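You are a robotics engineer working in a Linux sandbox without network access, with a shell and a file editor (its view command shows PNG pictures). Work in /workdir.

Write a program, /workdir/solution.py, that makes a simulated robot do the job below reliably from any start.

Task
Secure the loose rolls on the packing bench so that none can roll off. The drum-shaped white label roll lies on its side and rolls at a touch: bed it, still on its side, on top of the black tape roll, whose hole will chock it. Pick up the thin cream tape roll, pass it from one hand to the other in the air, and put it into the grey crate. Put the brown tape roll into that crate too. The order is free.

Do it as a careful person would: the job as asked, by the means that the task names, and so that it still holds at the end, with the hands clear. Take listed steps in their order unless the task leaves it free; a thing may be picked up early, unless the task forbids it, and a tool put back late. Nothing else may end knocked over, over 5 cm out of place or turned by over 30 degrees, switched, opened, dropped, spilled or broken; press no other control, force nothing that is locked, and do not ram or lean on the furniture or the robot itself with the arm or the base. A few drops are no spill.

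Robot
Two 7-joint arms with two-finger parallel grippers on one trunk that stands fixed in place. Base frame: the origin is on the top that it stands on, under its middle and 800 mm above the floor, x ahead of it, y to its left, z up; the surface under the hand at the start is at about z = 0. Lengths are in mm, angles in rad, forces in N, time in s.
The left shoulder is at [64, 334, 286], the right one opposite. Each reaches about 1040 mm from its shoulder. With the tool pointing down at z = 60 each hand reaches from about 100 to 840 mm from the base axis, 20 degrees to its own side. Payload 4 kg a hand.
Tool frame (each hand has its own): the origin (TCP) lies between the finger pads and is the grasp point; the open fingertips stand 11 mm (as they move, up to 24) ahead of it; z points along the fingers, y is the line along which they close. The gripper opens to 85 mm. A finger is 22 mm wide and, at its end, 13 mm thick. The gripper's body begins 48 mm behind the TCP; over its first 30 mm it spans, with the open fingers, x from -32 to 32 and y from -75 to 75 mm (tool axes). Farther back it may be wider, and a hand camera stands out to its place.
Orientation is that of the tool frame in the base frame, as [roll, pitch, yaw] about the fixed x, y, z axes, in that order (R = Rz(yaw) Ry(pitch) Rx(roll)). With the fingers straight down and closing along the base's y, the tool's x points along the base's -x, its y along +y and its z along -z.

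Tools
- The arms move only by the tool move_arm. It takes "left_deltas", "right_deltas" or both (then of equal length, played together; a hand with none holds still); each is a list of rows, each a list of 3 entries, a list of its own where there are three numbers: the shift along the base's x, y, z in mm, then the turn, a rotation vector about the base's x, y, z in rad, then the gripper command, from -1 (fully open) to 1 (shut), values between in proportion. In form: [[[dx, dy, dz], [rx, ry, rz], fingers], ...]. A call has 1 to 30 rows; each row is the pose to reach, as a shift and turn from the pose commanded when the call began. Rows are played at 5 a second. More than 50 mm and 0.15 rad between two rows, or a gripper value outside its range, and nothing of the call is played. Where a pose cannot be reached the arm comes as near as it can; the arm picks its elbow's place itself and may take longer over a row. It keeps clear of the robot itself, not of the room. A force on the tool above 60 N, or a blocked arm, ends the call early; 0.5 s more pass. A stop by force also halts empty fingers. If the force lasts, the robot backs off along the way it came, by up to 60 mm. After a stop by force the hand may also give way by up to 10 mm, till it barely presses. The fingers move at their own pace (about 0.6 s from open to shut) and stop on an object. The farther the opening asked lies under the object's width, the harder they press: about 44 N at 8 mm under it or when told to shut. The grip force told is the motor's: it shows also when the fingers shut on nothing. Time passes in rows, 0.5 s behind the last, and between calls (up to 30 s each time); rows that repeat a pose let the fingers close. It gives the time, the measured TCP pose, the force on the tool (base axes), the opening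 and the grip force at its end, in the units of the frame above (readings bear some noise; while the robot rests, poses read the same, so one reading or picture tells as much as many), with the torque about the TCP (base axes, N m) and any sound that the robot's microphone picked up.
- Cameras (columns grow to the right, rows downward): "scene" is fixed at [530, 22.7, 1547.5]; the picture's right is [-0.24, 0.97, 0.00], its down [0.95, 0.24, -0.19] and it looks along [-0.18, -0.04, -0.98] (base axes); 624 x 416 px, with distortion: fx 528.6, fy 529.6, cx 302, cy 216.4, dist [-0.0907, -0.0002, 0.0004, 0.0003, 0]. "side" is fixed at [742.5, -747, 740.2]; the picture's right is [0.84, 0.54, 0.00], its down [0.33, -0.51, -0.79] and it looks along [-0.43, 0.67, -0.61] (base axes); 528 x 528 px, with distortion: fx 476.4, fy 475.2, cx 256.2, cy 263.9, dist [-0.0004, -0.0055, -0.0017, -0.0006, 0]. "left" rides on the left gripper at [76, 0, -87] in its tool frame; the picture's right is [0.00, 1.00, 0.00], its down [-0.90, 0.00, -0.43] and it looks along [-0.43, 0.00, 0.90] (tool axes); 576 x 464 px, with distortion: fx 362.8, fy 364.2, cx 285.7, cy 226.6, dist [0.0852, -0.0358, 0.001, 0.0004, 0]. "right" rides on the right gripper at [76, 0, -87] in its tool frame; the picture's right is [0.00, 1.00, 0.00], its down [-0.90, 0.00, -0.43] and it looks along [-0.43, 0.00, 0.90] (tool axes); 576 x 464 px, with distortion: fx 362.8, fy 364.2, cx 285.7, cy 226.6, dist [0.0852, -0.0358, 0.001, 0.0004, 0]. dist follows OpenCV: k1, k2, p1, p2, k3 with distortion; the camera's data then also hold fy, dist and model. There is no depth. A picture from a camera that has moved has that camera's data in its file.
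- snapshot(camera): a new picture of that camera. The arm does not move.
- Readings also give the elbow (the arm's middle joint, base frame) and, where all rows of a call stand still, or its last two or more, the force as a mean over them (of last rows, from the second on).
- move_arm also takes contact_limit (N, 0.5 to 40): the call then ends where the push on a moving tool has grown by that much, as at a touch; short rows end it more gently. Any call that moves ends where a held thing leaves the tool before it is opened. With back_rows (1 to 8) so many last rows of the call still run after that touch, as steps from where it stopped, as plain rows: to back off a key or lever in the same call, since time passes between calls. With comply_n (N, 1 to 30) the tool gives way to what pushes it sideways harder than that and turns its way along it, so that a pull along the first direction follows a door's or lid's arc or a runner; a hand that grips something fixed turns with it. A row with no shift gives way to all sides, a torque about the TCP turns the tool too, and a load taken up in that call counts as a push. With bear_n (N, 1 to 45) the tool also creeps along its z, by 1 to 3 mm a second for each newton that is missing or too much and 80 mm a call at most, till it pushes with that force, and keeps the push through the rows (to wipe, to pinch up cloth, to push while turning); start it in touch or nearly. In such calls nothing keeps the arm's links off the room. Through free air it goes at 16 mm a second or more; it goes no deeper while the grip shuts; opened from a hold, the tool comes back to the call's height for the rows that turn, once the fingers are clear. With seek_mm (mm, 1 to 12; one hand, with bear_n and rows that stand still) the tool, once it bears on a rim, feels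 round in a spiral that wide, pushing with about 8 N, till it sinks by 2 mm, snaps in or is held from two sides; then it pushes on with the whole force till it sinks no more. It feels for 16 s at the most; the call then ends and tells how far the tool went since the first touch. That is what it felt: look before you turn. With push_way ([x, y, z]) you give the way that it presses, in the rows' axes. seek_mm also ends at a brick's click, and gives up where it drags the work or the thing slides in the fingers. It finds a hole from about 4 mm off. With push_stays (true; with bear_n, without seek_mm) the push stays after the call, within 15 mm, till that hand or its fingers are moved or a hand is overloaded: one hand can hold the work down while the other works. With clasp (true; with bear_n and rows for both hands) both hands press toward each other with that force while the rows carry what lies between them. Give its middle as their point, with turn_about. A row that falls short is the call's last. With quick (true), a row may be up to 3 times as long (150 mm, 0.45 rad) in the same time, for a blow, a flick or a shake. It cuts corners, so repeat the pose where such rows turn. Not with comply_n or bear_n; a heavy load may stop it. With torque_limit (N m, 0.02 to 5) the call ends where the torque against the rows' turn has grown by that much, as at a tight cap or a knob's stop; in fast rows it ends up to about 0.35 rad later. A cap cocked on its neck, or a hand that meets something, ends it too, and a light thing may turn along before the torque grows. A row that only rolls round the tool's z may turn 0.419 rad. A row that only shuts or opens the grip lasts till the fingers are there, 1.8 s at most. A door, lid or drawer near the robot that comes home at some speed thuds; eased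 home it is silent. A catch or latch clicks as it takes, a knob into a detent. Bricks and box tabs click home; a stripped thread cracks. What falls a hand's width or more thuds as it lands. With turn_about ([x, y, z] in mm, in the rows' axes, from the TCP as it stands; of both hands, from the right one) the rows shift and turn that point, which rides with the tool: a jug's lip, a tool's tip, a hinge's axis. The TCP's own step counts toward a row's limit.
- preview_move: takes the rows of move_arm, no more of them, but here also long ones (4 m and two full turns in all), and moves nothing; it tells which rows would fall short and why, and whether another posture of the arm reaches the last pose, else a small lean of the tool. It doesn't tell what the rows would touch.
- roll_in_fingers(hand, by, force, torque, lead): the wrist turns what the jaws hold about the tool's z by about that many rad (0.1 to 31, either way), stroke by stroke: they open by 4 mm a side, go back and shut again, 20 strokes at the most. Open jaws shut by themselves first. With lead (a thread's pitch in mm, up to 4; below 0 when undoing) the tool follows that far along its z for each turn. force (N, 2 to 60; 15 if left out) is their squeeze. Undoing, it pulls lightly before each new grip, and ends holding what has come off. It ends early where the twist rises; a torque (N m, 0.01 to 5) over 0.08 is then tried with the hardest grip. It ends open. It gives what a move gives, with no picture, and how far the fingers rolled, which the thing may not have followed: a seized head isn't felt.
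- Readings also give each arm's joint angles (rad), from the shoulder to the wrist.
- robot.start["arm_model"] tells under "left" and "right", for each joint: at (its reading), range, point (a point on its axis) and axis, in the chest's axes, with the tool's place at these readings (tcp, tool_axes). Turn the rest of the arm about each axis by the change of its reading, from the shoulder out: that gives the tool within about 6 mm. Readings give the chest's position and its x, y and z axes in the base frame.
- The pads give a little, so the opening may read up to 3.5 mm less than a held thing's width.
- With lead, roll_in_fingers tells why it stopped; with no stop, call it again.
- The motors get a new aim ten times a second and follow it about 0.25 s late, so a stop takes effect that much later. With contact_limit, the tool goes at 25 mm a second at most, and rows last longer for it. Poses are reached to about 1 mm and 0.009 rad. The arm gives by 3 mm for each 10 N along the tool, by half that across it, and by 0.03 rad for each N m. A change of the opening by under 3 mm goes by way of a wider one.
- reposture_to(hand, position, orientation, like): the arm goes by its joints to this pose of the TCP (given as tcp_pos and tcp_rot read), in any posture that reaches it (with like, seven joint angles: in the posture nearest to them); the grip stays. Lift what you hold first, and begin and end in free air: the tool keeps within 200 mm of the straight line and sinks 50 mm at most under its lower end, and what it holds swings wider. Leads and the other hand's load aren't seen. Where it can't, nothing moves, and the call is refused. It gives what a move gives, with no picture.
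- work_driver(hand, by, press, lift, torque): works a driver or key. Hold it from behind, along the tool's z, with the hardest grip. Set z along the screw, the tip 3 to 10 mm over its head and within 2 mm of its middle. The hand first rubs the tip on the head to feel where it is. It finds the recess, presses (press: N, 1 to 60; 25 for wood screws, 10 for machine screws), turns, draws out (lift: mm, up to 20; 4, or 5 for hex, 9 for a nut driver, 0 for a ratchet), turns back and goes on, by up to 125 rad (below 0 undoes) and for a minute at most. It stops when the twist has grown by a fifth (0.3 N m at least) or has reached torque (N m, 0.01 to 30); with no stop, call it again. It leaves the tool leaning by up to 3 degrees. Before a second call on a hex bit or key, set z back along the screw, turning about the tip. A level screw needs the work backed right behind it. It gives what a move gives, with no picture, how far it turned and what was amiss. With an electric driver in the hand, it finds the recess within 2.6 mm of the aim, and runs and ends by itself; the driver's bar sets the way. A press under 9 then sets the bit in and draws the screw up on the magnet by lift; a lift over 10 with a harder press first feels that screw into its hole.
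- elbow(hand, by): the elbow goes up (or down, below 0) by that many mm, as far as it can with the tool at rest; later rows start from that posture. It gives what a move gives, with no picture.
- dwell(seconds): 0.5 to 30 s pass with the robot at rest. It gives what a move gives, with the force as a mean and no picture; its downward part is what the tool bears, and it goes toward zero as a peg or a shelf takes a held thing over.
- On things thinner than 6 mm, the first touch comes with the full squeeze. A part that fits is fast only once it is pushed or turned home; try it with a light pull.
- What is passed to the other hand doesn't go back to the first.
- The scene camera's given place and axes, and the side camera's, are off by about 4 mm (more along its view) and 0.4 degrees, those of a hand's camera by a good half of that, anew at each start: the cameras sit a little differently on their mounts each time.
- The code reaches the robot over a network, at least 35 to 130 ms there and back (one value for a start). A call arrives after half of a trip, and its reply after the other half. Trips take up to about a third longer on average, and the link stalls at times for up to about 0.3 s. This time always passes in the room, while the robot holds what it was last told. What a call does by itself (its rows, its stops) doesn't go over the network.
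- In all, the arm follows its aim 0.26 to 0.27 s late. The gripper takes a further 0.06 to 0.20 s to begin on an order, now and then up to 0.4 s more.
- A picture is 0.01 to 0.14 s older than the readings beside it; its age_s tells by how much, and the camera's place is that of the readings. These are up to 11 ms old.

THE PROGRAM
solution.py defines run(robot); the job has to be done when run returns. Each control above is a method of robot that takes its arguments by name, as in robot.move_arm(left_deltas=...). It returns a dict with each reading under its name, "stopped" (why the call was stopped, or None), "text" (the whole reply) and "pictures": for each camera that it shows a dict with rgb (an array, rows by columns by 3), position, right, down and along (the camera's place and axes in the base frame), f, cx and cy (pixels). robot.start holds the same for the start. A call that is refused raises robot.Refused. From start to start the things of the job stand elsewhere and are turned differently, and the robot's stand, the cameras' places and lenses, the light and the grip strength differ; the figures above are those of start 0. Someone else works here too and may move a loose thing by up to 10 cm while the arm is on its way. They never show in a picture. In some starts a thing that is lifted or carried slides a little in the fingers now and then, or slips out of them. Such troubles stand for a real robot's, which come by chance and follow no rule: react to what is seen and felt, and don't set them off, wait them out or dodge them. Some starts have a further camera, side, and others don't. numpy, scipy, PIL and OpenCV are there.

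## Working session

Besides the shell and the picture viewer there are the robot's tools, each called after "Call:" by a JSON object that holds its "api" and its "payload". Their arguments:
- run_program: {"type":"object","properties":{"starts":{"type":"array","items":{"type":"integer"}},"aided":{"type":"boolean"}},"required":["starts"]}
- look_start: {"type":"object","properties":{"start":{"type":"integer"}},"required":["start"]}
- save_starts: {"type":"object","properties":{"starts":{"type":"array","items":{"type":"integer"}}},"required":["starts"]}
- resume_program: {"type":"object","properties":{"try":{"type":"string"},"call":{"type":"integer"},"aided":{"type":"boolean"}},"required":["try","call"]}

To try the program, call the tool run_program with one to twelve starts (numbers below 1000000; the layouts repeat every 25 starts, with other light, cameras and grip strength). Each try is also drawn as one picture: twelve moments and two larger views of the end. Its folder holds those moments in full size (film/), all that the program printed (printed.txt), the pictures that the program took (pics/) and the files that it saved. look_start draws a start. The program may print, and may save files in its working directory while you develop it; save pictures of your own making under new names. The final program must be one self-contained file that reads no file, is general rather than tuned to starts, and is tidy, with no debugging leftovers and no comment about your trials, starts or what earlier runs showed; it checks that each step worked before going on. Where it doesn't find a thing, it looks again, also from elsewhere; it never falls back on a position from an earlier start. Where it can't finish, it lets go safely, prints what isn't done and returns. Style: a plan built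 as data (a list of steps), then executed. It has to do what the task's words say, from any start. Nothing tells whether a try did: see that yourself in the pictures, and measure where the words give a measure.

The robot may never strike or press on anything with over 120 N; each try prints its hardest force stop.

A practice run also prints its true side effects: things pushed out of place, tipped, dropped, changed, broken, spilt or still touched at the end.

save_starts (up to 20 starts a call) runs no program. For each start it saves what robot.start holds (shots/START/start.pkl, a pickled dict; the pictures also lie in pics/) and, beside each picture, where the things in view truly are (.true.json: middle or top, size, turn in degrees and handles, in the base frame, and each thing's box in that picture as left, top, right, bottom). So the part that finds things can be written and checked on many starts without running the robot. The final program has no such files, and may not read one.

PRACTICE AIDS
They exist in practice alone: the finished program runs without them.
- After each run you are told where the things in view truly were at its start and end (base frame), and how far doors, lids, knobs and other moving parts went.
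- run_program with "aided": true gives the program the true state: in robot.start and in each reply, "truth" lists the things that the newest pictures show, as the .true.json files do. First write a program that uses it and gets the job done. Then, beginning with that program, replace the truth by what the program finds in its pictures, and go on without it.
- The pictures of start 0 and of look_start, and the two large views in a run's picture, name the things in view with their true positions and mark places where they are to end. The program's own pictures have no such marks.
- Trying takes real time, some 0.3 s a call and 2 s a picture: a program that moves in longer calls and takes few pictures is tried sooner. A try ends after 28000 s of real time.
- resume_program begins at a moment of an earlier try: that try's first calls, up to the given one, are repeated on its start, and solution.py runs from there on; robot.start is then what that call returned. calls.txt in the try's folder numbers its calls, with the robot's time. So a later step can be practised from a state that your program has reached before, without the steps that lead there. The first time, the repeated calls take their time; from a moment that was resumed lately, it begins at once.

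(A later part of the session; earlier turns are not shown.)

```bash
cd /workdir/dev; cat p1_geometry.py p2_vision.py
```

```text
"""Secures the loose rolls on the packing bench.

The cream tape roll is picked up, passed to the other hand and set down in the crate, the brown
roll follows it, and the label roll is bedded on the black roll.  Things are found by fitting
their outlines to camera pictures; moves are planned on a model of the arms and of what was seen.
Lengths are in mm and angles in rad; a pose is a 4 x 4 matrix in the base frame.
"""
from dataclasses import dataclass, replace
from itertools import chain, product
from typing import Callable

import cv2
import numpy as np
from scipy.spatial.distance import cdist
from scipy.spatial.transform import Rotation

# ---------------------------------------------------------------------------- geometry

X, Y, UP = np.eye(3)
TURN = 2 * np.pi
DEG = np.pi / 180


def unit(v):
    return v / np.maximum(np.linalg.norm(v, axis=-1, keepdims=True), 1e-9)


def dot(a, b):
    return (a * b).sum(-1)


def rotation(vector):
    return cv2.Rodrigues(np.asarray(vector, float))[0]


def rotvec(matrix):
    return Rotation.from_matrix(matrix).as_rotvec()


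def across(axis):
    """Two unit vectors square to an axis, or to each of many; the first is horizontal."""
    first = unit(np.cross(axis, UP) + np.where(np.abs(axis[..., 2:]) > 0.9999, X, 0.0))
    second = unit(np.cross(axis, first))
    return np.cross(second, axis), second


def heading(angle):
    return np.stack([np.cos(angle), np.sin(angle), np.zeros_like(angle)], -1)


def circle(centre, axis, radius, count):
    first, second = across(axis)
    angles = np.arange(count)[:, None] * TURN / count
    return centre + radius * (np.cos(angles) * first + np.sin(angles) * second)


def aligning(a, b):
    """The least rotation that takes unit vector a to unit vector b."""
    normal = np.cross(a, b)
    axis = unit(normal) if np.linalg.norm(normal) > 1e-6 else across(a)[0]
    return rotation(axis * np.arctan2(np.linalg.norm(normal), a @ b))


def make_pose(position, axes):
    pose = np.eye(4)
    pose[:3, :3], pose[:3, 3] = axes, position
    return pose


def tool_pose(position, closing, pointing):
    return make_pose(position, np.column_stack([np.cross(closing, pointing), closing, pointing]))


def shifted(pose, shift):
    return make_pose(pose[:3, 3] + shift, pose[:3, :3])


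def backed(pose, distance):
    """The pose drawn back along its fingers."""
    return shifted(pose, -distance * pose[:3, 2])


def raised(pose, height):
    return shifted(pose, UP * max(0.0, height - pose[2, 3]))


def transform(pose, points):
    return points @ pose[:3, :3].T + pose[:3, 3]


def gap(a, b):
    """Distance and angle between two poses."""
    cosine = (np.sum(a[:3, :3] * b[:3, :3]) - 1) / 2
    return np.linalg.norm(a[:3, 3] - b[:3, 3]), np.arccos(np.clip(cosine, -1, 1))


def close(a, b, distance, angle):
    return bool(np.all(np.array(gap(a, b)) <= (distance, angle)))


def between(a, b, step, spin=0.0):
    """Poses after a up to b on a straight line, with an extra turn about the vertical."""
    shift, turn = b[:3, 3] - a[:3, 3], rotvec(b[:3, :3] @ a[:3, :3].T)
    count = max(np.linalg.norm(shift) / step, np.linalg.norm(turn + spin * UP) / 0.09, 1)
    parts = np.linspace(0, 1, int(np.ceil(count)) + 1)[1:]
    return [make_pose(a[:3, 3] + s * shift, rotation(s * spin * UP) @ rotation(s * turn) @ a[:3, :3])
            for s in parts]


def corner_distance(a, b):
    """Signed distance to the solid in which both signed distances are negative."""
    return np.hypot(np.maximum(a, 0), np.maximum(b, 0)) + np.minimum(np.maximum(a, b), 0)


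# ---------------------------------------------------------------------------- the things


@dataclass(frozen=True)
class Kind:
    """A hollow cylinder: outer radius, radii of its card core and its hole, length."""
    name: str
    radius: float
    core: float
    hole: float
    length: float


CREAM = Kind("cream tape roll", 56.0, 41.2, 38.0, 25.0)
BROWN = Kind("brown tape roll", 53.0, 41.2, 38.0, 48.0)
BLACK = Kind("black tape roll", 57.5, 41.2, 38.0, 48.0)
LABEL = Kind("label roll", 40.0, 15.0, 12.7, 94.0)
KINDS = (CREAM, BROWN, BLACK, LABEL)


@dataclass(frozen=True, eq=False)
class Roll:
    kind: Kind
    centre: np.ndarray
    axis: np.ndarray
    score: float = 0.0

    def moved(self, pose):
        return replace(self, centre=transform(pose, self.centre), axis=pose[:3, :3] @ self.axis)

    def distance(self, points):
        offset = points - self.centre
        along = offset @ self.axis
        out = np.linalg.norm(offset - along[:, None] * self.axis, axis=1)
        return corner_distance(np.maximum(out - self.kind.radius, self.kind.hole - out),
                               np.abs(along) - self.kind.length / 2)

    @property
    def tilt(self):
        """Angle of the axis from the vertical."""
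        return np.arccos(min(1.0, abs(self.axis[2])))

    @property
    def drop(self):
        """Height of the centre over the lowest point."""
        return self.kind.radius * np.sin(self.tilt) + self.kind.length / 2 * np.cos(self.tilt)

    def balls(self):
        """Spheres (x, y, z, radius) that fill the roll."""
        kind = self.kind
        size = min((kind.radius - kind.hole) / 2, 12.0)
        ends = np.linspace(-1, 1, 2 + int(kind.length // 40)) * (kind.length / 2 - size)
        centres = np.concatenate([circle(self.centre + t * self.axis, self.axis, kind.radius - size, 20)
                                  for t in ends])
        return np.column_stack([centres, np.full(len(centres), size)])

    def motion_to(self, other):
        """The least rigid motion that takes this roll to the other's place."""
        turn = aligning(self.axis, other.axis * np.sign(self.axis @ other.axis + 1e-9))
        return make_pose(other.centre - turn @ self.centre, turn)

    def near(self, other, distance, angle):
        return bool(np.linalg.norm(self.centre - other.centre) <= distance
                    and abs(self.axis @ other.axis) >= np.cos(angle))


@dataclass(frozen=True, eq=False)
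class Crate:
    centre: np.ndarray
    axis: np.ndarray
    score: float = 0.0
    OUTER, INNER = (200.0, 150.0), (186.5, 137.0)
    HEIGHT, FLOOR, LIP, WALL = 180.0, 4.5, 40.0, 7.0

    def outside(self, points, half):
        """Signed horizontal distance to a rectangle with these half sizes."""
        offset = points - self.centre
        return corner_distance(np.abs(offset @ self.axis) - half[0],
                               np.abs(offset @ np.cross(UP, self.axis)) - half[1])

    def distance(self, points):
        inner, height = self.outside(points, self.INNER), points[:, 2] - self.HEIGHT
        wall = corner_distance(np.maximum(-inner, inner - self.WALL), height)
        lip = corner_distance(np.maximum(-inner, self.outside(points, self.OUTER)),
                              np.maximum(height, -height - self.LIP))
        return np.minimum(wall, lip)

    def contains(self, roll):
        return bool(self.outside(roll.centre, self.INNER) < 0 and roll.centre[2] < self.HEIGHT - 50)


class Carton:
    """The open cardboard carton: its footprint as seen, with room for its outward flaps."""
    CELL, ORIGIN, CELLS = 10.0, np.array([-200.0, -1000.0]), (120, 200)
    WALLS, FLAPS, OVERHANG = 240.0, 385.0, 62.0

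    @classmethod
    def grid(cls):
        x, y = np.indices(cls.CELLS) * cls.CELL + cls.ORIGIN[:, None, None]
        return np.stack([x, y, np.zeros_like(x)], -1)

    def __init__(self, footprint):
        self.reach = cv2.distanceTransform((~footprint).astype(np.uint8), cv2.DIST_L2, 5) * self.CELL

    def distance(self, points):
        cell = np.clip(np.rint((points[:, :2] - self.ORIGIN) / self.CELL), 0, np.array(self.CELLS) - 1)
        flat = self.reach[tuple(cell.astype(int).T)] - self.CELL / 2
        overhang = np.interp(points[:, 2], [self.WALLS, self.FLAPS], [0, self.OVERHANG])
        return corner_distance(flat - overhang, points[:, 2] - self.FLAPS)


# ---------------------------------------------------------------------------- vision


def blur(image, sigma):
    return cv2.GaussianBlur(image, (0, 0), sigma)


class View:
    """One picture with its camera, its edges, and its colours relative to the bench."""

    def __init__(self, picture, balls, rolls=(), white=None, shift=0.0):
        self.rgb = np.asarray(picture["rgb"], np.float32)
        self.position = np.asarray(picture["position"], float) + shift
        self.axes = np.column_stack([picture["right"], picture["down"], picture["along"]])
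        self.focal = np.array([picture["f"], picture.get("fy", picture["f"])])
        self.middle = np.array([picture["cx"], picture["cy"]])
        self.lens = np.asarray(picture.get("dist", np.zeros(5)), float)
        self.open = self._unscreened(balls, rolls)
        self.white = self._bench_colour() if white is None else white
        red, green, blue = np.moveaxis(np.log((blur(self.rgb, 0.7) + 4) / (self.white + 4)), -1, 0)
        self.red, self.yellow, self.light = red - green, green - blue, green
        self._sharp = self._edge_field()
        self._fields = {}

    def project(self, points):
        """Pixels of points; those beside or behind the camera fall far outside the picture."""
        local = (points - self.position) @ self.axes
        depth = np.maximum(local[..., 2], 1e-3)
        x, y = np.clip(local[..., 0] / depth, -3, 3), np.clip(local[..., 1] / depth, -3, 3)
        k1, k2, p1, p2, k3 = self.lens
        r = np.minimum(x * x + y * y, 1.5)
        radial = 1 + r * (k1 + r * (k2 + r * k3))
        return np.stack([x * radial + 2 * p1 * x * y + p2 * (r + 2 * x * x),
                         y * radial + 2 * p2 * x * y + p1 * (r + 2 * y * y)], -1) * self.focal + self.middle

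    def pixel_size(self, point):
        return max((point - self.position) @ self.axes[:, 2], 60.0) / self.focal[0]

    @staticmethod
    def sample(image, pixels):
        """Bilinear readings of a map at pixels of any array shape; 0 outside the picture."""
        flat = pixels.reshape(-1, 2).astype(np.float32)
        table = np.pad(flat, ((0, -len(flat) % 1024), (0, 0))).reshape(-1, 1024, 2)
        values = cv2.remap(image.astype(np.float32, copy=False), table, None, cv2.INTER_LINEAR)
        return values.reshape(-1, *image.shape[2:])[:len(flat)].reshape(pixels.shape[:-1] + image.shape[2:])

    def shows(self, points):
        return self.sample(self.open, self.project(points)) > 0.5

    def edges(self, sigma):
        """Edge directions as (cos, sin) of twice the normal's angle, and where the view is open."""
        sigma = 0.6 * 1.4 ** np.clip(np.rint(np.log(sigma / 0.6) / np.log(1.4)), 0, 9)
        if sigma not in self._fields:
            self._fields[sigma] = np.dstack([blur(self._sharp, sigma) * self.open[..., None], self.open])
        return self._fields[sigma]

    def _unscreened(self, balls, rolls):
        """1 where the picture is not covered by these spheres and rolls."""
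        covers = [circle(ball[:3], unit(ball[:3] - self.position), ball[3], 12)
                  for ball in balls if (ball[:3] - self.position) @ self.axes[:, 2] > ball[3]]
        covers += [np.concatenate([circle(roll.centre + end * (roll.kind.length / 2 + 1.5) * roll.axis,
                                          roll.axis, roll.kind.radius + 2, 24) for end in (-1, 1)])
                   for roll in rolls]
        mask = np.zeros(self.rgb.shape[:2], np.float32)
        mask[2:-2, 2:-2] = 1
        for points in covers:
            cv2.fillConvexPoly(mask, cv2.convexHull(np.rint(self.project(points)).astype(np.int32)), 0)
        return mask

    def _bench_colour(self):
        pixels = self.rgb[(self.open > 0) & (self.rgb.max(-1) < 252)]
        low, high = np.percentile(pixels[:, 1], [60, 90])
        return np.median(pixels[(pixels[:, 1] >= low) & (pixels[:, 1] <= high)], axis=0)

    def _edge_field(self):
        smooth = blur(self.rgb, 0.7)
        gx, gy = cv2.Scharr(smooth, -1, 1, 0) / 32, cv2.Scharr(smooth, -1, 0, 1) / 32
        xx, yy, xy = (gx * gx).mean(-1), (gy * gy).mean(-1), (gx * gy).mean(-1)
        slope = np.sqrt(xx + yy)
        ridge = np.maximum(slope - blur(slope, 2.0), 0)
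        strength = ridge / (cv2.dilate(ridge, np.ones((3, 3), np.uint8)) + 1.2)
        return np.dstack([xx - yy, 2 * xy]) * (strength / (xx + yy + 1e-6))[..., None]


def edge_score(view, outline, sigma, needed=0.6):
    """How well each of many outlines (points, tangents, weights) lies on the picture's edges."""
    points, tangents, weights = outline
    pixels = view.project(points)
    du, dv = np.moveaxis(view.project(points + 0.2 * tangents) - pixels, -1, 0)
    field = view.sample(view.edges(sigma), pixels)
    match = (field[..., 0] * (dv * dv - du * du) - 2 * field[..., 1] * du * dv) / (du * du + dv * dv + 1e-9)
    return dot(weights, match) / np.maximum(dot(weights, field[..., 2]), needed * weights.sum(-1) + 1e-9)


def roll_outline(kind, centres, axes, eye, count):
    """The edges of a roll that face the eye, for many placings at once."""
    axes = axes * np.where(dot(eye - centres, axes) < 0, -1, 1)[:, None]
    first, second = across(axes)
    angles = (np.arange(count) + 0.5)[:, None] * TURN / count
    out = np.cos(angles) * first[:, None] + np.sin(angles) * second[:, None]
    around = np.cos(angles) * second[:, None] - np.sin(angles) * first[:, None]
    half = (axes * kind.length / 2)[:, None]
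    near, far = centres[:, None] + half, centres[:, None] - half
    height = dot(eye - near, axes[:, None])
    aside = eye - near - height[..., None] * axes[:, None]
    facing = dot(aside, out)
    face = np.clip(12 * height / np.linalg.norm(eye - near, axis=-1), 0, 1) * np.ones(count)
    wall = (facing > kind.radius) * 1.0
    share = (kind.length / (np.maximum(height, 0) + kind.length))[..., None]
    through = np.linalg.norm((1 - share) * kind.hole * out + share * aside, axis=-1) < kind.hole - 1
    inner = 0.7 * kind.hole / 38
    parts = [(near + kind.radius * out, around, np.maximum(face, wall)),
             (far + kind.radius * out, around, wall),
             (near + kind.core * out, around, inner * face),
             (near + kind.hole * out, around, inner * face),
             (far + kind.hole * out, around, inner * face * through)]
    distance = np.linalg.norm(aside, axis=-1, keepdims=True)
    cosine = np.minimum(kind.radius / np.maximum(distance, 1e-6), 1)
    steps = np.linspace(-0.9, 0.9, max(2, round(count * kind.length / TURN / kind.radius)))[:, None]
    for side in (-1, 1):
        flank = cosine * unit(aside) + side * np.sqrt(1 - cosine ** 2) * np.cross(axes[:, None], unit(aside))
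        line = centres[:, None] + kind.radius * flank + steps * half
        slant = np.clip(2 * (distance - kind.radius) / (np.abs(height)[..., None] + kind.length), 0, 1)
        parts.append((line, np.broadcast_to(axes[:, None], line.shape), slant[..., 0] * np.ones(len(steps))))
    return [np.concatenate(part, axis=1) for part in zip(*parts)]


def crate_outline(centres, axes, count):
    """The outer and inner edges of the crate's rim, for many placings at once."""
    steps = np.linspace(-0.88, 0.88, count)[:, None]
    ways = axes[:, None], np.cross(UP, axes)[:, None]
    points, tangents = [], []
    for half, i, side in product((Crate.OUTER, Crate.INNER), (0, 1), (-1, 1)):
        points.append(centres[:, None] + Crate.HEIGHT * UP + side * half[i] * ways[i]
                      + steps * half[1 - i] * ways[1 - i])
        tangents.append(np.broadcast_to(ways[1 - i], points[-1].shape))
    points = np.concatenate(points, axis=1)
    return points, np.concatenate(tangents, axis=1), np.ones(points.shape[:2])


def colour_share(view, mask, points):
    """For each row of points, the share of the visible ones that lie in the mask."""
    pixels = view.project(points)
    seen = view.sample(view.open, pixels)
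    return dot(view.sample(mask, pixels), seen) / np.maximum(seen.sum(-1), 0.3 * seen.shape[-1])


def roll_colour(view, kind, centres, axes):
    """From 0 to 1: whether the picture has this roll's colour at each of many placings."""
    red, yellow, light = view.red, view.yellow, view.light
    mask, needed = {
        CREAM: lambda: ((light > -0.6) & (red < 0.09) & (yellow > -0.12) & (yellow < 0.2), 0.85),
        BROWN: lambda: ((red > 0.15) & (yellow > 0.33), 0.3),
        BLACK: lambda: ((light < -0.42) & (red < 0.09) & (yellow < 0.13), 0.65),
        LABEL: lambda: ((red < 0.09) & ((light > -0.15) | ((light > -0.7) & (yellow > 0.14))), 0.7),
    }[kind]()
    sight = view.position - centres
    axes = axes * np.where(dot(sight, axes) < 0, -1, 1)[:, None]
    first, second = across(axes)
    angles = np.arange(12)[:, None] * TURN / 12
    out = np.cos(angles) * first[:, None] + np.sin(angles) * second[:, None]
    face = (centres + axes * kind.length / 2)[:, None] + (kind.radius + kind.core) / 2 * out
    towards = unit(sight - dot(sight, axes)[:, None] * axes)[:, None]
    wall = (centres[:, None] + kind.radius * unit(towards + 0.7 * out)
            + 0.35 * kind.length * np.cos(5 * angles) * axes[:, None])
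    frontal = np.clip(2 * dot(unit(sight), axes) - 0.4, 0, 1)
    share = frontal * colour_share(view, mask, face) + (1 - frontal) * colour_share(view, mask, wall)
    return np.minimum(share / needed, 1)


def climb(score, spread, pixel, rounds=12, tries=140):
    """The offset that gives the best score, by the cross-entropy method from coarse to fine."""
    random = np.random.default_rng(0)
    spread = np.asarray(spread, float)
    mean, shape = np.zeros(len(spread)), np.eye(len(spread))
    for sigma in np.geomspace(max(0.5 * spread[:3].max() / pixel, 0.6), 0.6, rounds):
        draws = mean + random.standard_normal((tries, len(spread))) @ np.linalg.cholesky(shape).T
        draws[0] = mean
        best = draws[np.argsort(-score(draws * spread, sigma))[:tries // 8]]
        centred = best - mean
        mean, shape = best.mean(0), 0.25 * shape + 0.75 * centred.T @ centred / len(best)
    return mean * spread


def nudged(thing, offsets):
    """Centres and axes of a thing under many offsets (shift, rotation vector)."""
    return thing.centre + offsets[:, :3], Rotation.from_rotvec(offsets[:, 3:]).apply(thing.axis)


def fit_roll(view, guess, shift, lift, tip, needed=0.6):
    """The roll's best fit near a guess that may be off sideways, in height and in tilt."""
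    def score(offsets, sigma):
        outline = roll_outline(guess.kind, *nudged(guess, offsets), view.position, 40)
        return edge_score(view, outline, sigma, needed)

    pixel = view.pixel_size(guess.centre)
    swing = max(tip, 6 * DEG) if guess.tilt > 10 * DEG else tip
    offset = climb(score, [shift, shift, lift, tip, tip, swing], pixel, 16 if tip else 11)[None]
    centres, axes = nudged(guess, offset)
    quality = score(offset, 0.6) * roll_colour(view, guess.kind, centres, axes)
    return Roll(guess.kind, centres[0], axes[0], float(quality[0]))


def peaks(centres, scores, count, apart):
    """Indices of the best scores whose places keep a distance."""
    scores, chosen = scores.copy(), []
    while len(chosen) < count and len(scores) and scores.max() > 0:
        chosen.append(int(scores.argmax()))
        scores[np.linalg.norm(centres - centres[chosen[-1]], axis=1) < apart] = 0
    return chosen


def in_batches(function, *arrays, size=4000):
    return np.concatenate([function(*(a[i:i + size] for a in arrays))
                           for i in range(0, len(arrays[0]), size)] or [np.zeros(0)])


def places(middle, reach, step):
    x, y = np.meshgrid(*(np.arange(m - r, m + r + 1, step) for m, r in zip(middle, np.ones(2) * reach)))
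    return np.stack([x.ravel(), y.ravel(), np.zeros(x.size)], -1)


def search_roll(view, kind, middle, reach, tilt, floor=0.0, free=False):
    """The best fit of a roll that rests at about this tilt on a floor, anywhere in a region."""
    height = floor + Roll(kind, UP, np.cos(tilt) * UP + np.sin(tilt) * X).drop
    step = 4.0 if tilt == 0 else 7.0
    spots = places(middle, reach, step) + height * UP
    spots = spots[view.sample(np.ones_like(view.open), view.project(spots)) > 0.5]
    if not len(spots):
        return None
    yaws = np.arange(0, np.pi if tilt > 85 * DEG else TURN, 12 * DEG if tilt else TURN)
    ways = np.cos(tilt) * UP + np.sin(tilt) * heading(yaws)
    centres, axes = np.repeat(spots, len(ways), axis=0), np.tile(ways, (len(spots), 1))
    colours = in_batches(lambda c, a: roll_colour(view, kind, c, a), centres, axes, size=20000)
    centres, axes, colours = (a[colours > 0.7] for a in (centres, axes, colours))
    sigma = 0.55 * step / view.pixel_size(np.median(spots, axis=0))
    scores = colours * in_batches(
        lambda c, a: edge_score(view, roll_outline(kind, c, a, view.position, 14), sigma), centres, axes)
    fits = [fit_roll(view, Roll(kind, centres[i], axes[i]), step, 8.0 if free else 2.0, 8 * DEG * free)
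            for i in peaks(centres, scores, 4, 15.0)]
    return max(fits, key=lambda fit: fit.score, default=None)


def fit_crate(view, guess, shift, needed=0.6):
    def score(offsets, sigma):
        return edge_score(view, crate_outline(*nudged(guess, offsets), 20), sigma, needed)

    offset = climb(score, [shift, shift, 2, 0, 0, shift / 200], view.pixel_size(guess.centre + Crate.HEIGHT * UP))
    centres, axes = nudged(guess, offset[None])
    return Crate(centres[0], axes[0], float(score(offset[None], 0.6)[0]))


def search_crate(view, middle, reach):
    """The best fit of a grey crate anywhere in a region."""
    grey = ((view.yellow < -0.02) & (view.light < -0.1)) | ((view.yellow < 0.06) & (view.light < -0.5))
    spots = places(middle, reach, 10.0)
    disc = np.concatenate([r * heading(np.arange(10) * TURN / 10) for r in (60, 125)]) + Crate.HEIGHT * UP
    spots = spots[colour_share(view, grey, spots[:, None] + disc) > 0.5]
    if not len(spots):
        return None
    ways = heading(np.arange(0, np.pi, 4 * DEG))
    centres, axes = np.repeat(spots, len(ways), axis=0), np.tile(ways, (len(spots), 1))
    sigma = 5 / view.pixel_size(np.median(spots, axis=0) + Crate.HEIGHT * UP)
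    scores = in_batches(lambda c, a: edge_score(view, crate_outline(c, a, 6), sigma), centres, axes)
    fits = [fit_crate(view, Crate(centres[i], axes[i]), 6.0) for i in peaks(centres, scores, 8, 12.0)]
    return max(fits, key=lambda fit: fit.score, default=None)


def find_carton(views):
    """The bench cells that look like cardboard in some view and like bare bench in none."""
    grid = Carton.grid()
    card, bare = np.zeros(Carton.CELLS, bool), np.zeros(Carton.CELLS, bool)
    for view in views:
        pixels = view.project(grid)
        card |= view.sample(view.open * (view.red > 0.14) * (view.yellow > 0.15), pixels) > 0.5
        bare |= view.sample(view.open * (view.red < 0.06) * (view.light > -0.3), pixels) > 0.5
    solid = cv2.morphologyEx((card & ~bare).astype(np.uint8), cv2.MORPH_CLOSE, np.ones((3, 3), np.uint8))
    _, blobs, stats, _ = cv2.connectedComponentsWithStats(
        cv2.morphologyEx(solid, cv2.MORPH_OPEN, np.ones((3, 3), np.uint8)))
    large = np.flatnonzero(stats[1:, cv2.CC_STAT_AREA] * Carton.CELL ** 2 > 200 ** 2) + 1
    return Carton(np.isin(blobs, large))


def camera_offset(view, pose, opening):
    """How far a hand camera sits from its given place (tool axes), told by the open pads in its picture."""
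    half, points, tangents = opening / 2, [], []
    for side in (-1, 1):
        for start, end in (((-11, half, -22), (-11, half, 4)), ((11, half + 7.2, -10), (11, half + 7.2, 7)),
                           ((-6, half, 11), (6, half, 11)), ((11, half + 1, -26.5), (11, half + 6, -26.5))):
            start, end = np.array([start, end]) * [1, side, 1]
            points.append(np.linspace(start, end, 12))
            tangents.append(np.tile(unit(end - start), (12, 1)))
    points, tangents = np.concatenate(points), np.concatenate(tangents) @ pose[:3, :3].T

    def score(offsets, sigma):
        seen = transform(pose, points - offsets[:, None])
        return edge_score(view, (seen, tangents, np.ones(seen.shape[:2])), sigma)

    offset = climb(score, [3.0, 3.0, 3.0], 0.25, rounds=18, tries=240)
    return offset, float(score(offset[None], 0.6)[0])
```

```bash
cd /workdir/dev; cat p3_arm.py p4_cell.py
```

```text
# ---------------------------------------------------------------------------- arm and hand

OPEN = 85.0
ROOMY = np.array([0.45, 0.3, 0.45, 0.08, 0.45, 0.2, 0.45])  # kept from the joints' ends, by choice
TIGHT = np.array([0.1, 0.1, 0.1, 0.03, 0.1, 0.05, 0.1])  # ... and at the least


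def fingertip(opening):
    """How far the fingertips stand ahead of the TCP."""
    return np.sqrt(57.0 ** 2 - (opening / 2 - 5.2) ** 2) - 32.1


def finger_balls(opening):
    """Spheres (x, y, z, radius) that cover the fingers, in tool axes."""
    half, tip = opening / 2, fingertip(opening)
    pad = [(5, half + 6, tip - z, 6.5) for z in (6.5, 15, 24, 33)]
    return np.array([(sx * x, sy * y, z, r) for (x, y, z, r), sx, sy in product(pad, (-1, 1), (-1, 1))])


def body_balls(opening):
    """Spheres that cover the finger links, the gripper's body, its camera and the wrist."""
    half, tip = opening / 2, fingertip(opening)
    joint, root = np.array([half + 23, tip - 51]), np.array([57.0 + 0.06 * opening, -66 - 0.22 * opening])
    links = [(7, half + 9, tip - 45, 9)] + [(6, *(joint + s * (root - joint)), 11) for s in (0, 0.33, 0.67, 1)]
    links += [(8, 36, -82, 24), (8, 12, -82, 24)]
    paired = [(sx * x, sy * y, z, r) for (x, y, z, r), sx, sy in product(links, (-1, 1), (-1, 1))]
    mounted = [(83, y, -100, 21) for y in (-6, 6)] + [(52, 0, -115, 16)] + [(55, y, -152, 23) for y in (-26, 0, 26)]
    mounted += [(-39, y, z, 17) for y, z in product((-10, 10), (-94, -112))]
    wrist = [(0, 0, -z, 43) for z in (112, 140, 170, 200, 230, 260)] + [(0, 0, -305, 60)]
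    return np.array(paired + mounted + wrist)


def carried(balls, poses):
    """Spheres given in tool axes, placed at each of some poses."""
    poses = np.reshape(poses, (-1, 4, 4))
    centres = np.einsum("pij,bj->pbi", poses[:, :3, :3], balls[:, :3]) + poses[:, None, :3, 3]
    return np.column_stack([centres.reshape(-1, 3), np.tile(balls[:, 3], len(poses))])


class Arm:
    """The kinematics of one arm."""

    def __init__(self, start, side):
        model = start["arm_model"][side]
        chest = make_pose(start["chest position"], np.array(start["chest axes"]).T)
        self.zero, self.range = np.array(model["at"]), np.array(model["range"])
        self.points = transform(chest, np.array(model["point"]))
        self.axes = unit(np.array(model["axis"]) @ chest[:3, :3].T)
        self.tool = chest @ make_pose(model["tcp"], np.array(model["tool_axes"]).T)
        self.wrist = np.linalg.norm(self.points[5] - self.tool[:3, 3])

    def forward(self, joints):
        """The tool's pose, a point on each joint's axis, and the axes."""
        turn, shift = np.eye(3), np.zeros(3)
        points, axes = np.empty((2, 7, 3))
        for i, change in enumerate(joints - self.zero):
            points[i], axes[i] = turn @ self.points[i] + shift, turn @ self.axes[i]
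            turn = turn @ rotation(self.axes[i] * change)
            shift = points[i] - turn @ self.points[i]
        return make_pose(shift, turn) @ self.tool, points, axes

    def _step(self, joints, goal, drift):
        pose, points, axes = self.forward(joints)
        jacobian = np.vstack([np.cross(axes, pose[:3, 3] - points).T / 1000, axes.T])
        error = np.append((goal[:3, 3] - pose[:3, 3]) / 1000, rotvec(goal[:3, :3] @ pose[:3, :3].T))
        change = drift + jacobian.T @ np.linalg.solve(jacobian @ jacobian.T + 1e-5 * np.eye(6),
                                                      error - jacobian @ drift)
        return joints + change * min(1.0, 0.4 / max(np.abs(change).max(), 1e-9)), np.linalg.norm(error)

    def follow(self, joints, poses, margin):
        """The postures that the controller goes through along poses, or None if one is out of reach."""
        postures = []
        for pose in poses:
            for _ in range(3):
                joints, error = self._step(joints, pose, np.zeros(7))
            room = np.minimum(joints - self.range[:, 0], self.range[:, 1] - joints)
            if error > 0.002 or np.any(room < margin):
                return None
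            postures.append(joints)
        return postures

    def posture(self, pose, swivel):
        """An elbow-up posture for a pose, with the upper arm twisted by about this angle."""
        out = backed(pose, self.wrist)[:3, 3] - self.points[0]
        joints = np.array([np.arctan2(out[1], out[0]) * self.axes[0, 2], 0.5, 0, 1.5, 0, 1.1, 0])
        for strength in [0.5] * 30 + [0.0] * 3:
            joints, _ = self._step(joints, pose, strength * (swivel - joints[2]) * np.eye(7)[2])
        return (joints + np.pi) % TURN - np.pi

    def spans(self, pose):
        """Whether the wrist would be neither too near the shoulder nor too far from it."""
        return 262 < np.linalg.norm(backed(pose, self.wrist)[:3, 3] - self.points[1]) < 722

    def balls(self, joints):
        """Spheres that cover the upper arm and the forearm."""
        points = self.forward(joints)[1]
        centres = np.concatenate([np.linspace(points[1], points[3], 8), np.linspace(points[3], points[5], 7)[1:]])
        return np.column_stack([centres, np.full(len(centres), 60.0)])

    def column(self):
        """Spheres that cover the arm's fixed foot."""
        return np.array([[*self.points[0, :2], z, 55.0] for z in np.linspace(0, self.points[1, 2], 7)])


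# ---------------------------------------------------------------------------- moving


class Setback(Exception):
    """Something went wrong that a fresh look and another try may mend."""


class Hand:
    """One arm with its gripper and camera, and what it holds (in tool axes)."""

    def __init__(self, start, side):
        self.side, self.arm = side, Arm(start, side)
        outward = np.sign(self.arm.points[0, 1])
        self.home = tool_pose([400, 400 * outward, 500], X * outward, -UP)
        self.asked, self.load, self.width = OPEN, None, 0.0
        self.camera_offset, self.white = np.zeros(3), None
        self.read(start)

    def read(self, reply):
        axes = Rotation.from_euler("xyz", reply[f"{self.side}_tcp_rot"]).as_matrix()
        self.pose = make_pose(reply[f"{self.side}_tcp_pos"], axes)
        self.joints = np.array(reply[f"{self.side}_joint angles"], float)
        self.opening = float(reply[f"{self.side}_opening"])

    def shape(self, opening):
        """Spheres that cover the hand and its load, in tool axes."""
        return np.vstack([finger_balls(opening), body_balls(opening)] + ([self.load.balls()] if self.load else []))

    def balls(self):
        """Spheres that cover the hand and the whole arm as they stand."""
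        hand = carried(np.vstack([finger_balls(self.opening), body_balls(self.opening)]), self.pose)
        return np.vstack([hand, self.arm.balls(self.joints), self.arm.column()])


@dataclass(eq=False)
class Option:
    """A pose to travel to, with the poses that the hand must be able to go through from there."""
    cost: float
    hand: Hand
    poses: list
    opening: float


class Mover:
    """Plans and plays moves that keep clear of what is known."""
    CRUISE, HIGH, MARGIN = 290.0, 440.0, 15.0
    MAST = np.array([[*point, 60.0] for point in np.linspace([0, 0, 0], [-120, 0, 900], 16)])

    def __init__(self, robot):
        self.robot = robot
        self.hands = self.left, self.right = Hand(robot.start, "left"), Hand(robot.start, "right")
        self.rolls, self.crate, self.carton = {}, None, None
        self.last_place = {}

    def other(self, hand):
        return self.left if hand is self.right else self.right

    def holder(self, kind):
        return next((hand for hand in self.hands if hand.load and hand.load.kind is kind), None)

    def floor(self, point):
        return Crate.FLOOR if self.crate and self.crate.outside(point, Crate.INNER) < 0 else 0.0

    def clearance(self, hand, balls, poses=np.eye(4), skip=()):
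        """For each pose, the least distance from these spheres to the things and to the rest of the robot."""
        placed = carried(balls, poses)
        points = placed[:, :3]
        robot = np.vstack([self.other(hand).balls(), self.MAST])
        distance = (cdist(points, robot[:, :3]) - robot[:, 3]).min(1)
        for solid in [self.crate, self.carton] + [roll for kind, roll in self.rolls.items() if kind not in skip]:
            if solid:
                distance = np.minimum(distance, solid.distance(points))
        return (distance - placed[:, 3]).reshape(-1, len(balls)).min(1)

    def take(self, reply):
        """Takes in the readings of a reply; a held roll that has left the fingers is a setback."""
        for hand in self.hands:
            hand.read(reply)
        for hand in self.hands:
            if hand.load and hand.opening < hand.width - 7:
                roll, hand.load = hand.load.moved(hand.pose), None
                self.last_place[roll.kind] = roll.centre
                raise Setback(f"the {roll.kind.name} slipped out of the {hand.side} hand")
        return reply

    def play(self, hand, poses, **limits):
        """Moves through poses; tells whether a touch or a stop ended it early."""
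        for first in range(0, len(poses), 26):
            part, start = poses[first:first + 26], hand.pose
            rows = [[(pose[:3, 3] - start[:3, 3]).tolist(), rotvec(pose[:3, :3] @ start[:3, :3].T).tolist(),
                     1 - 2 * hand.asked / OPEN] for pose in part]
            if self.take(self.robot.move_arm(**{f"{hand.side}_deltas": rows}, **limits))["stopped"]:
                return True
            if not close(hand.pose, part[-1], 8, 4 * DEG):
                raise Setback(f"the {hand.side} arm fell short")
        return False

    def move(self, hand, pose, step=30.0):
        if self.play(hand, between(hand.pose, pose, step)):
            raise Setback(f"the {hand.side} arm was stopped")

    def feel(self, hand, pose, force):
        """Moves slowly until a touch; tells whether there was one."""
        return self.play(hand, between(hand.pose, pose, 4.0), contact_limit=force)

    def set_fingers(self, hand, opening):
        hand.asked = float(np.clip(opening, 0, OPEN))
        self.play(hand, [hand.pose])

    def choose(self, options, purpose):
        """Travels to the cheapest option that can be reached, and returns it."""
        options = [option for option in options if all(map(option.hand.arm.spans, option.poses))]
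        ways = ((0, ROOMY, self._by_line), (14, ROOMY, self._by_joints),
                (22, TIGHT, self._by_line), (36, TIGHT, self._by_joints))
        trials = sorted(product(options, ways), key=lambda trial: trial[0].cost + trial[1][0])
        for option, (_, margin, planner) in trials[:400]:
            route = planner(option, margin)
            if route:
                self._travel(option, route)
                return option
        raise Setback(f"no clear way to {purpose}")

    def _travel(self, option, route):
        hand = option.hand
        for leg in route:
            if isinstance(leg, tuple):
                pose, joints = leg
                reply = self.robot.reposture_to(
                    hand=hand.side, position=pose[:3, 3].tolist(), like=joints.tolist(),
                    orientation=Rotation.from_matrix(pose[:3, :3]).as_euler("xyz").tolist())
                stopped = self.take(reply)["stopped"]
            else:
                stopped = self.play(hand, leg)
            if stopped:
                raise Setback(f"the {hand.side} arm was stopped on its way")
        if not hand.load and abs(hand.asked - option.opening) > 1:
            self.set_fingers(hand, option.opening)

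    def _legs(self, hand, corners, spin=0.0):
        """Straight legs through corners; the extra turn is made on the longest."""
        pairs = [(a, b) for a, b in zip(corners, corners[1:]) if not close(a, b, 0.5, 0.005)]
        longest = max(pairs, key=lambda pair: gap(*pair)[::-1], default=None)
        return [between(*pair, 30.0 if hand.load else 42.0, spin * (pair is longest)) for pair in pairs]

    def _free(self, hand, poses, postures=()):
        """Whether hand, load and arm keep their distance on the way, as far as its ends allow."""
        room = self.clearance(hand, hand.shape(hand.opening), np.array(poses))
        if room.min() < min(self.MARGIN, room[0] - 1, max(room[-1] - 1, 2)):
            return False
        links = [hand.arm.balls(joints) for joints in postures[::2]]
        return not links or (self.clearance(hand, np.vstack(links))[0] > 0 and np.vstack(links)[:, 2].min() > 170)

    def _onward(self, option, joints, margin):
        poses = sum(self._legs(option.hand, option.poses), [])
        postures = option.hand.arm.follow(joints, poses, margin)
        return postures is not None and all(
            self.clearance(option.hand, option.hand.arm.balls(joints))[0] > 0 for joints in postures[-1:])

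    def _by_line(self, option, margin):
        hand, goal = option.hand, option.poses[0]
        start = hand.pose
        present = np.minimum(hand.joints - hand.arm.range[:, 0], hand.arm.range[:, 1] - hand.joints)
        yaw = rotvec(goal[:3, :3] @ start[:3, :3].T)[2]
        spins = [0.0] + [-TURN * np.sign(yaw)] * bool(abs(yaw) > 0.6)
        for spin, height in product(spins, (0, self.CRUISE, self.HIGH)):
            legs = self._legs(hand, [start, raised(start, height), raised(goal, height), goal], spin)
            poses = [start] + sum(legs, [])
            if self._free(hand, poses):
                postures = hand.arm.follow(hand.joints, poses, np.minimum(margin, present - 0.02))
                if postures is None:
                    continue
                if (self._free(hand, poses, postures) and self._onward(option, postures[-1], margin)
                        and self._previewed(hand, poses + sum(self._legs(hand, option.poses), []))):
                    return legs or [[goal]]
        return None

    def _by_joints(self, option, margin):
        hand, goal = option.hand, option.poses[0]
        for height, swivel in product((self.CRUISE + 60, self.HIGH), (0.0, 0.7, -0.7)):
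            before, after = raised(hand.pose, height), raised(goal, height)
            up, down = self._legs(hand, [hand.pose, before]), self._legs(hand, [after, goal])
            arrival = hand.arm.posture(after, swivel)
            rising = hand.arm.follow(hand.joints, [hand.pose] + sum(up, []), -TIGHT)
            sinking = hand.arm.follow(arrival, [after] + sum(down, []), margin)
            if rising and sinking and self._onward(option, sinking[-1], margin):
                postures = rising + list(np.linspace(rising[-1], arrival, 30)) + sinking
                if self._free(hand, [hand.arm.forward(joints)[0] for joints in postures], postures):
                    return up + [(after, arrival)] + down
        return None

    def _previewed(self, hand, poses):
        """Whether the robot itself finds these poses within reach."""
        rows, turn = [], np.zeros(3)
        for index in np.unique(np.linspace(0, len(poses) - 1, 30).astype(int)):
            plain = rotvec(poses[index][:3, :3] @ hand.pose[:3, :3].T)
            turn = min((plain + k * TURN * unit(plain) for k in (0, -1, 1)), key=lambda v: np.linalg.norm(v - turn))
            rows.append([(poses[index][:3, 3] - hand.pose[:3, 3]).tolist(), turn.tolist(), 1 - 2 * hand.asked / OPEN])
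        try:
            return "fall short" not in self.robot.preview_move(**{f"{hand.side}_deltas": rows})["text"]
        except self.robot.Refused:
            return False

    def park(self, hand):
        if not close(hand.pose, hand.home, 10, 5 * DEG):
            self.choose([Option(0, hand, [hand.home], OPEN)], "the rest pose")
```

```bash
cd /workdir/dev; cat p5_look.py
```

```text
# ---------------------------------------------------------------------------- looking

FOUND = 0.3  # least score of a fit that is believed
BENCH = np.array([450.0, 0.0]), np.array([420.0, 700.0])  # middle and half sizes of the region searched


def rest_tilt(kind):
    return np.pi / 2 if kind is LABEL else 0.0


def best(fits):
    return max((fit for fit in fits if fit), key=lambda fit: fit.score, default=None)


class Observer(Mover):
    """Keeps what is known about the rolls, the crate and the carton up to date."""

    def picture(self, camera):
        return self.robot.snapshot(camera=camera)["pictures"][camera]

    def view(self, hand, picture=None, screens=None):
        """A hand camera's view, less what its fingers and these rolls (by default its load) cover."""
        if screens is None:
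            screens = [hand.load.moved(hand.pose)] if hand.load else []
        fingers = np.vstack([finger_balls(hand.opening), body_balls(hand.opening)[:20]]) + [0, 0, 0, 3]
        return View(picture or self.picture(hand.side), carried(fingers, hand.pose), screens, hand.white,
                    hand.pose[:3, :3] @ hand.camera_offset)

    def scene(self):
        return View(self.picture("scene"), np.vstack([hand.balls() for hand in self.hands] + [self.MAST]))

    def calibrate(self, hand, picture):
        offset, score = camera_offset(View(picture, []), hand.pose, OPEN)
        if score > FOUND:
            hand.camera_offset = offset
        return score > FOUND

    def resting(self, roll):
        """The roll laid exactly on its floor, if it very nearly lies so."""
        for axis in (UP, unit(roll.axis * [1, 1, 0])):
            level = replace(roll, axis=axis)
            height = self.floor(roll.centre) + level.drop
            if abs(axis @ roll.axis) > np.cos(4 * DEG) and abs(roll.centre[2] - height) < 8:
                return replace(level, centre=np.append(roll.centre[:2], height))
        return roll

    def spot(self, view, kind, middle, reach, thorough=False):
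        """The roll in a view, lying as usual or, if need be, in any other way."""
        usual = rest_tilt(kind)
        fit = search_roll(view, kind, middle, reach, usual)
        if fit:
            free = fit_roll(view, fit, 3.0, 5.0, 5 * DEG)
            fit = free if free.score > fit.score + 0.03 else fit
        if thorough and not (fit and fit.score > FOUND + 0.1):
            others = [(np.pi / 2 - usual, 0.0), (usual, 28.0), (usual, 48.0)]
            others += [(tilt * DEG, 0.0) for tilt in (20, 45, 70)]
            fit = best([fit] + [search_roll(view, kind, middle, reach, tilt, floor, free=True)
                                for tilt, floor in others])
        return self.resting(fit) if fit and fit.score > FOUND and not self.clashes(fit) else None

    def clashes(self, roll):
        """Whether the fit lies in the bench, in the crate's wall or in the carton."""
        balls = roll.balls()
        solids = [solid.distance(balls[:, :3]).min() - balls[0, 3] for solid in (self.crate,) if solid]
        return min(solids + [roll.centre[2] - roll.drop]) < -12

    def refresh(self, view, skip=()):
        """Corrects the places of the crate and of the rolls that this view shows well."""
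        if self.crate and view.shows(crate_outline(self.crate.centre[None], self.crate.axis[None], 10)[0]).mean() > 0.4:
            fit = fit_crate(view, self.crate, 3.0, needed=0.4)
            if fit.score < FOUND:
                fit = search_crate(view, self.crate.centre[:2], 130)
            if fit and fit.score > FOUND:
                self.crate = replace(fit, centre=fit.centre * [1, 1, 0])
        for kind, roll in list(self.rolls.items()):
            if kind not in skip and view.shows(roll.balls()[:, :3]).mean() > 0.8:
                fit = fit_roll(view, roll, 3.0, 2.0, 0.0)
                if fit.score < FOUND:
                    fit = self.spot(view, kind, roll.centre[:2], 120)
                if fit:
                    self.rolls[kind] = self.resting(fit)

    def lookouts(self, hand, target, distance, ahead=-17 * DEG):
        """Poses from which the hand's camera sees a point from above, at this angle from the tool's z."""
        seen = np.array([76 + distance * np.sin(ahead), 0, distance * np.cos(ahead) - 87])
        outward = unit(np.cross(target - hand.arm.points[0], UP))
        for yaw, lean in product(np.arange(0, TURN, 30 * DEG), (0, 20, -20, 40)):
            axes = rotation(lean * DEG * outward) @ tool_pose(UP, heading(yaw), -UP)[:3, :3]
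            pose = make_pose(target - axes @ seen, axes)
            yield Option(0.5 * abs(lean) + 4 * gap(pose, hand.pose)[1], hand, [pose],
                         hand.opening if hand.load else OPEN)

    def look_at(self, target, distance):
        """A view of a place from an empty hand, the nearer one by choice."""
        free = sorted((hand for hand in self.hands if not hand.load),
                      key=lambda hand: np.linalg.norm(hand.arm.points[0] - target))
        for hand in free:
            if not self.other(hand).load:
                self.park(self.other(hand))
            try:
                self.choose(self.lookouts(hand, target, distance), "a lookout")
            except Setback:
                continue
            return self.view(hand)
        return None

    def sweep(self, hints):
        """Views of these places, then of the whole bench."""
        spots = [(x, y) for y in (-250, 150, 550, -600) for x in (300, 650)]
        for place in chain(hints, spots):
            view = self.look_at(np.array([place[0], place[1], 0.0]), 600.0)
            if view:
                yield view

    def find_crate(self):
        hint = search_crate(self.scene(), *BENCH)
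        for view in self.sweep([hint.centre] if hint else []):
            fit = search_crate(view, *BENCH)
            if fit and fit.score > FOUND:
                self.crate = replace(fit, centre=fit.centre * [1, 1, 0])
                return
        raise Setback("the crate was not found")

    def find(self, kind):
        """The roll's place, searched for from several sides if it is not known."""
        def hints():
            if kind in self.last_place:
                yield self.last_place[kind]
            for hand in self.hands:
                if not hand.load:
                    self.park(hand)
            fit = self.spot(self.scene(), kind, *BENCH, thorough=True)
            if fit:
                yield fit.centre

        if kind not in self.rolls:
            self.take(self.robot.dwell(seconds=2))
            for view in self.sweep(hints()):
                fit = self.spot(view, kind, *BENCH, thorough=True)
                if fit:
                    self.rolls[kind] = fit
                    self.refresh(view, skip=[kind])
                    break
            else:
                raise Setback(f"the {kind.name} was not found")
        return self.rolls[kind]

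    def forget(self, kind):
        if kind in self.rolls:
            self.last_place[kind] = self.rolls.pop(kind).centre

    def sight(self, hand, roll, needed=0.6):
        """A close look at a roll that is expected here; it is a setback if it is elsewhere or gone."""
        view = self.view(hand)
        self.refresh(view, skip=[roll.kind])
        level = self.resting(roll) is not roll
        fit = self.resting(fit_roll(view, roll, 3.0, 3.0, 0.0 if level else 4 * DEG, needed))
        fit = best([fit, self.spot(view, roll.kind, roll.centre[:2], 120, thorough=fit.score < FOUND)])
        if fit.score < FOUND:
            self.forget(roll.kind)
            raise Setback(f"the {roll.kind.name} is not where it was seen")
        self.rolls[roll.kind] = fit
        if not fit.near(roll, 10, 8 * DEG):
            raise Setback(f"the {roll.kind.name} has moved")
        return fit

    def in_air(self, view, roll):
        """A held roll's fit, which may have slid in the fingers; None if it is not seen."""
        fit = fit_roll(view, roll, 2.5, 2.5, 3 * DEG, needed=0.35)
        if fit.score < FOUND + 0.1:
            fit = best([fit, fit_roll(view, roll, 7.0, 7.0, 9 * DEG, needed=0.35)])
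        return fit if fit.score > FOUND else None

    def check_load(self, hand, picture=None):
        """Measures how the load lies in the fingers."""
        fit = self.in_air(self.view(hand, picture, screens=[]), hand.load.moved(hand.pose))
        if fit:
            hand.load = fit.moved(np.linalg.inv(hand.pose))
```

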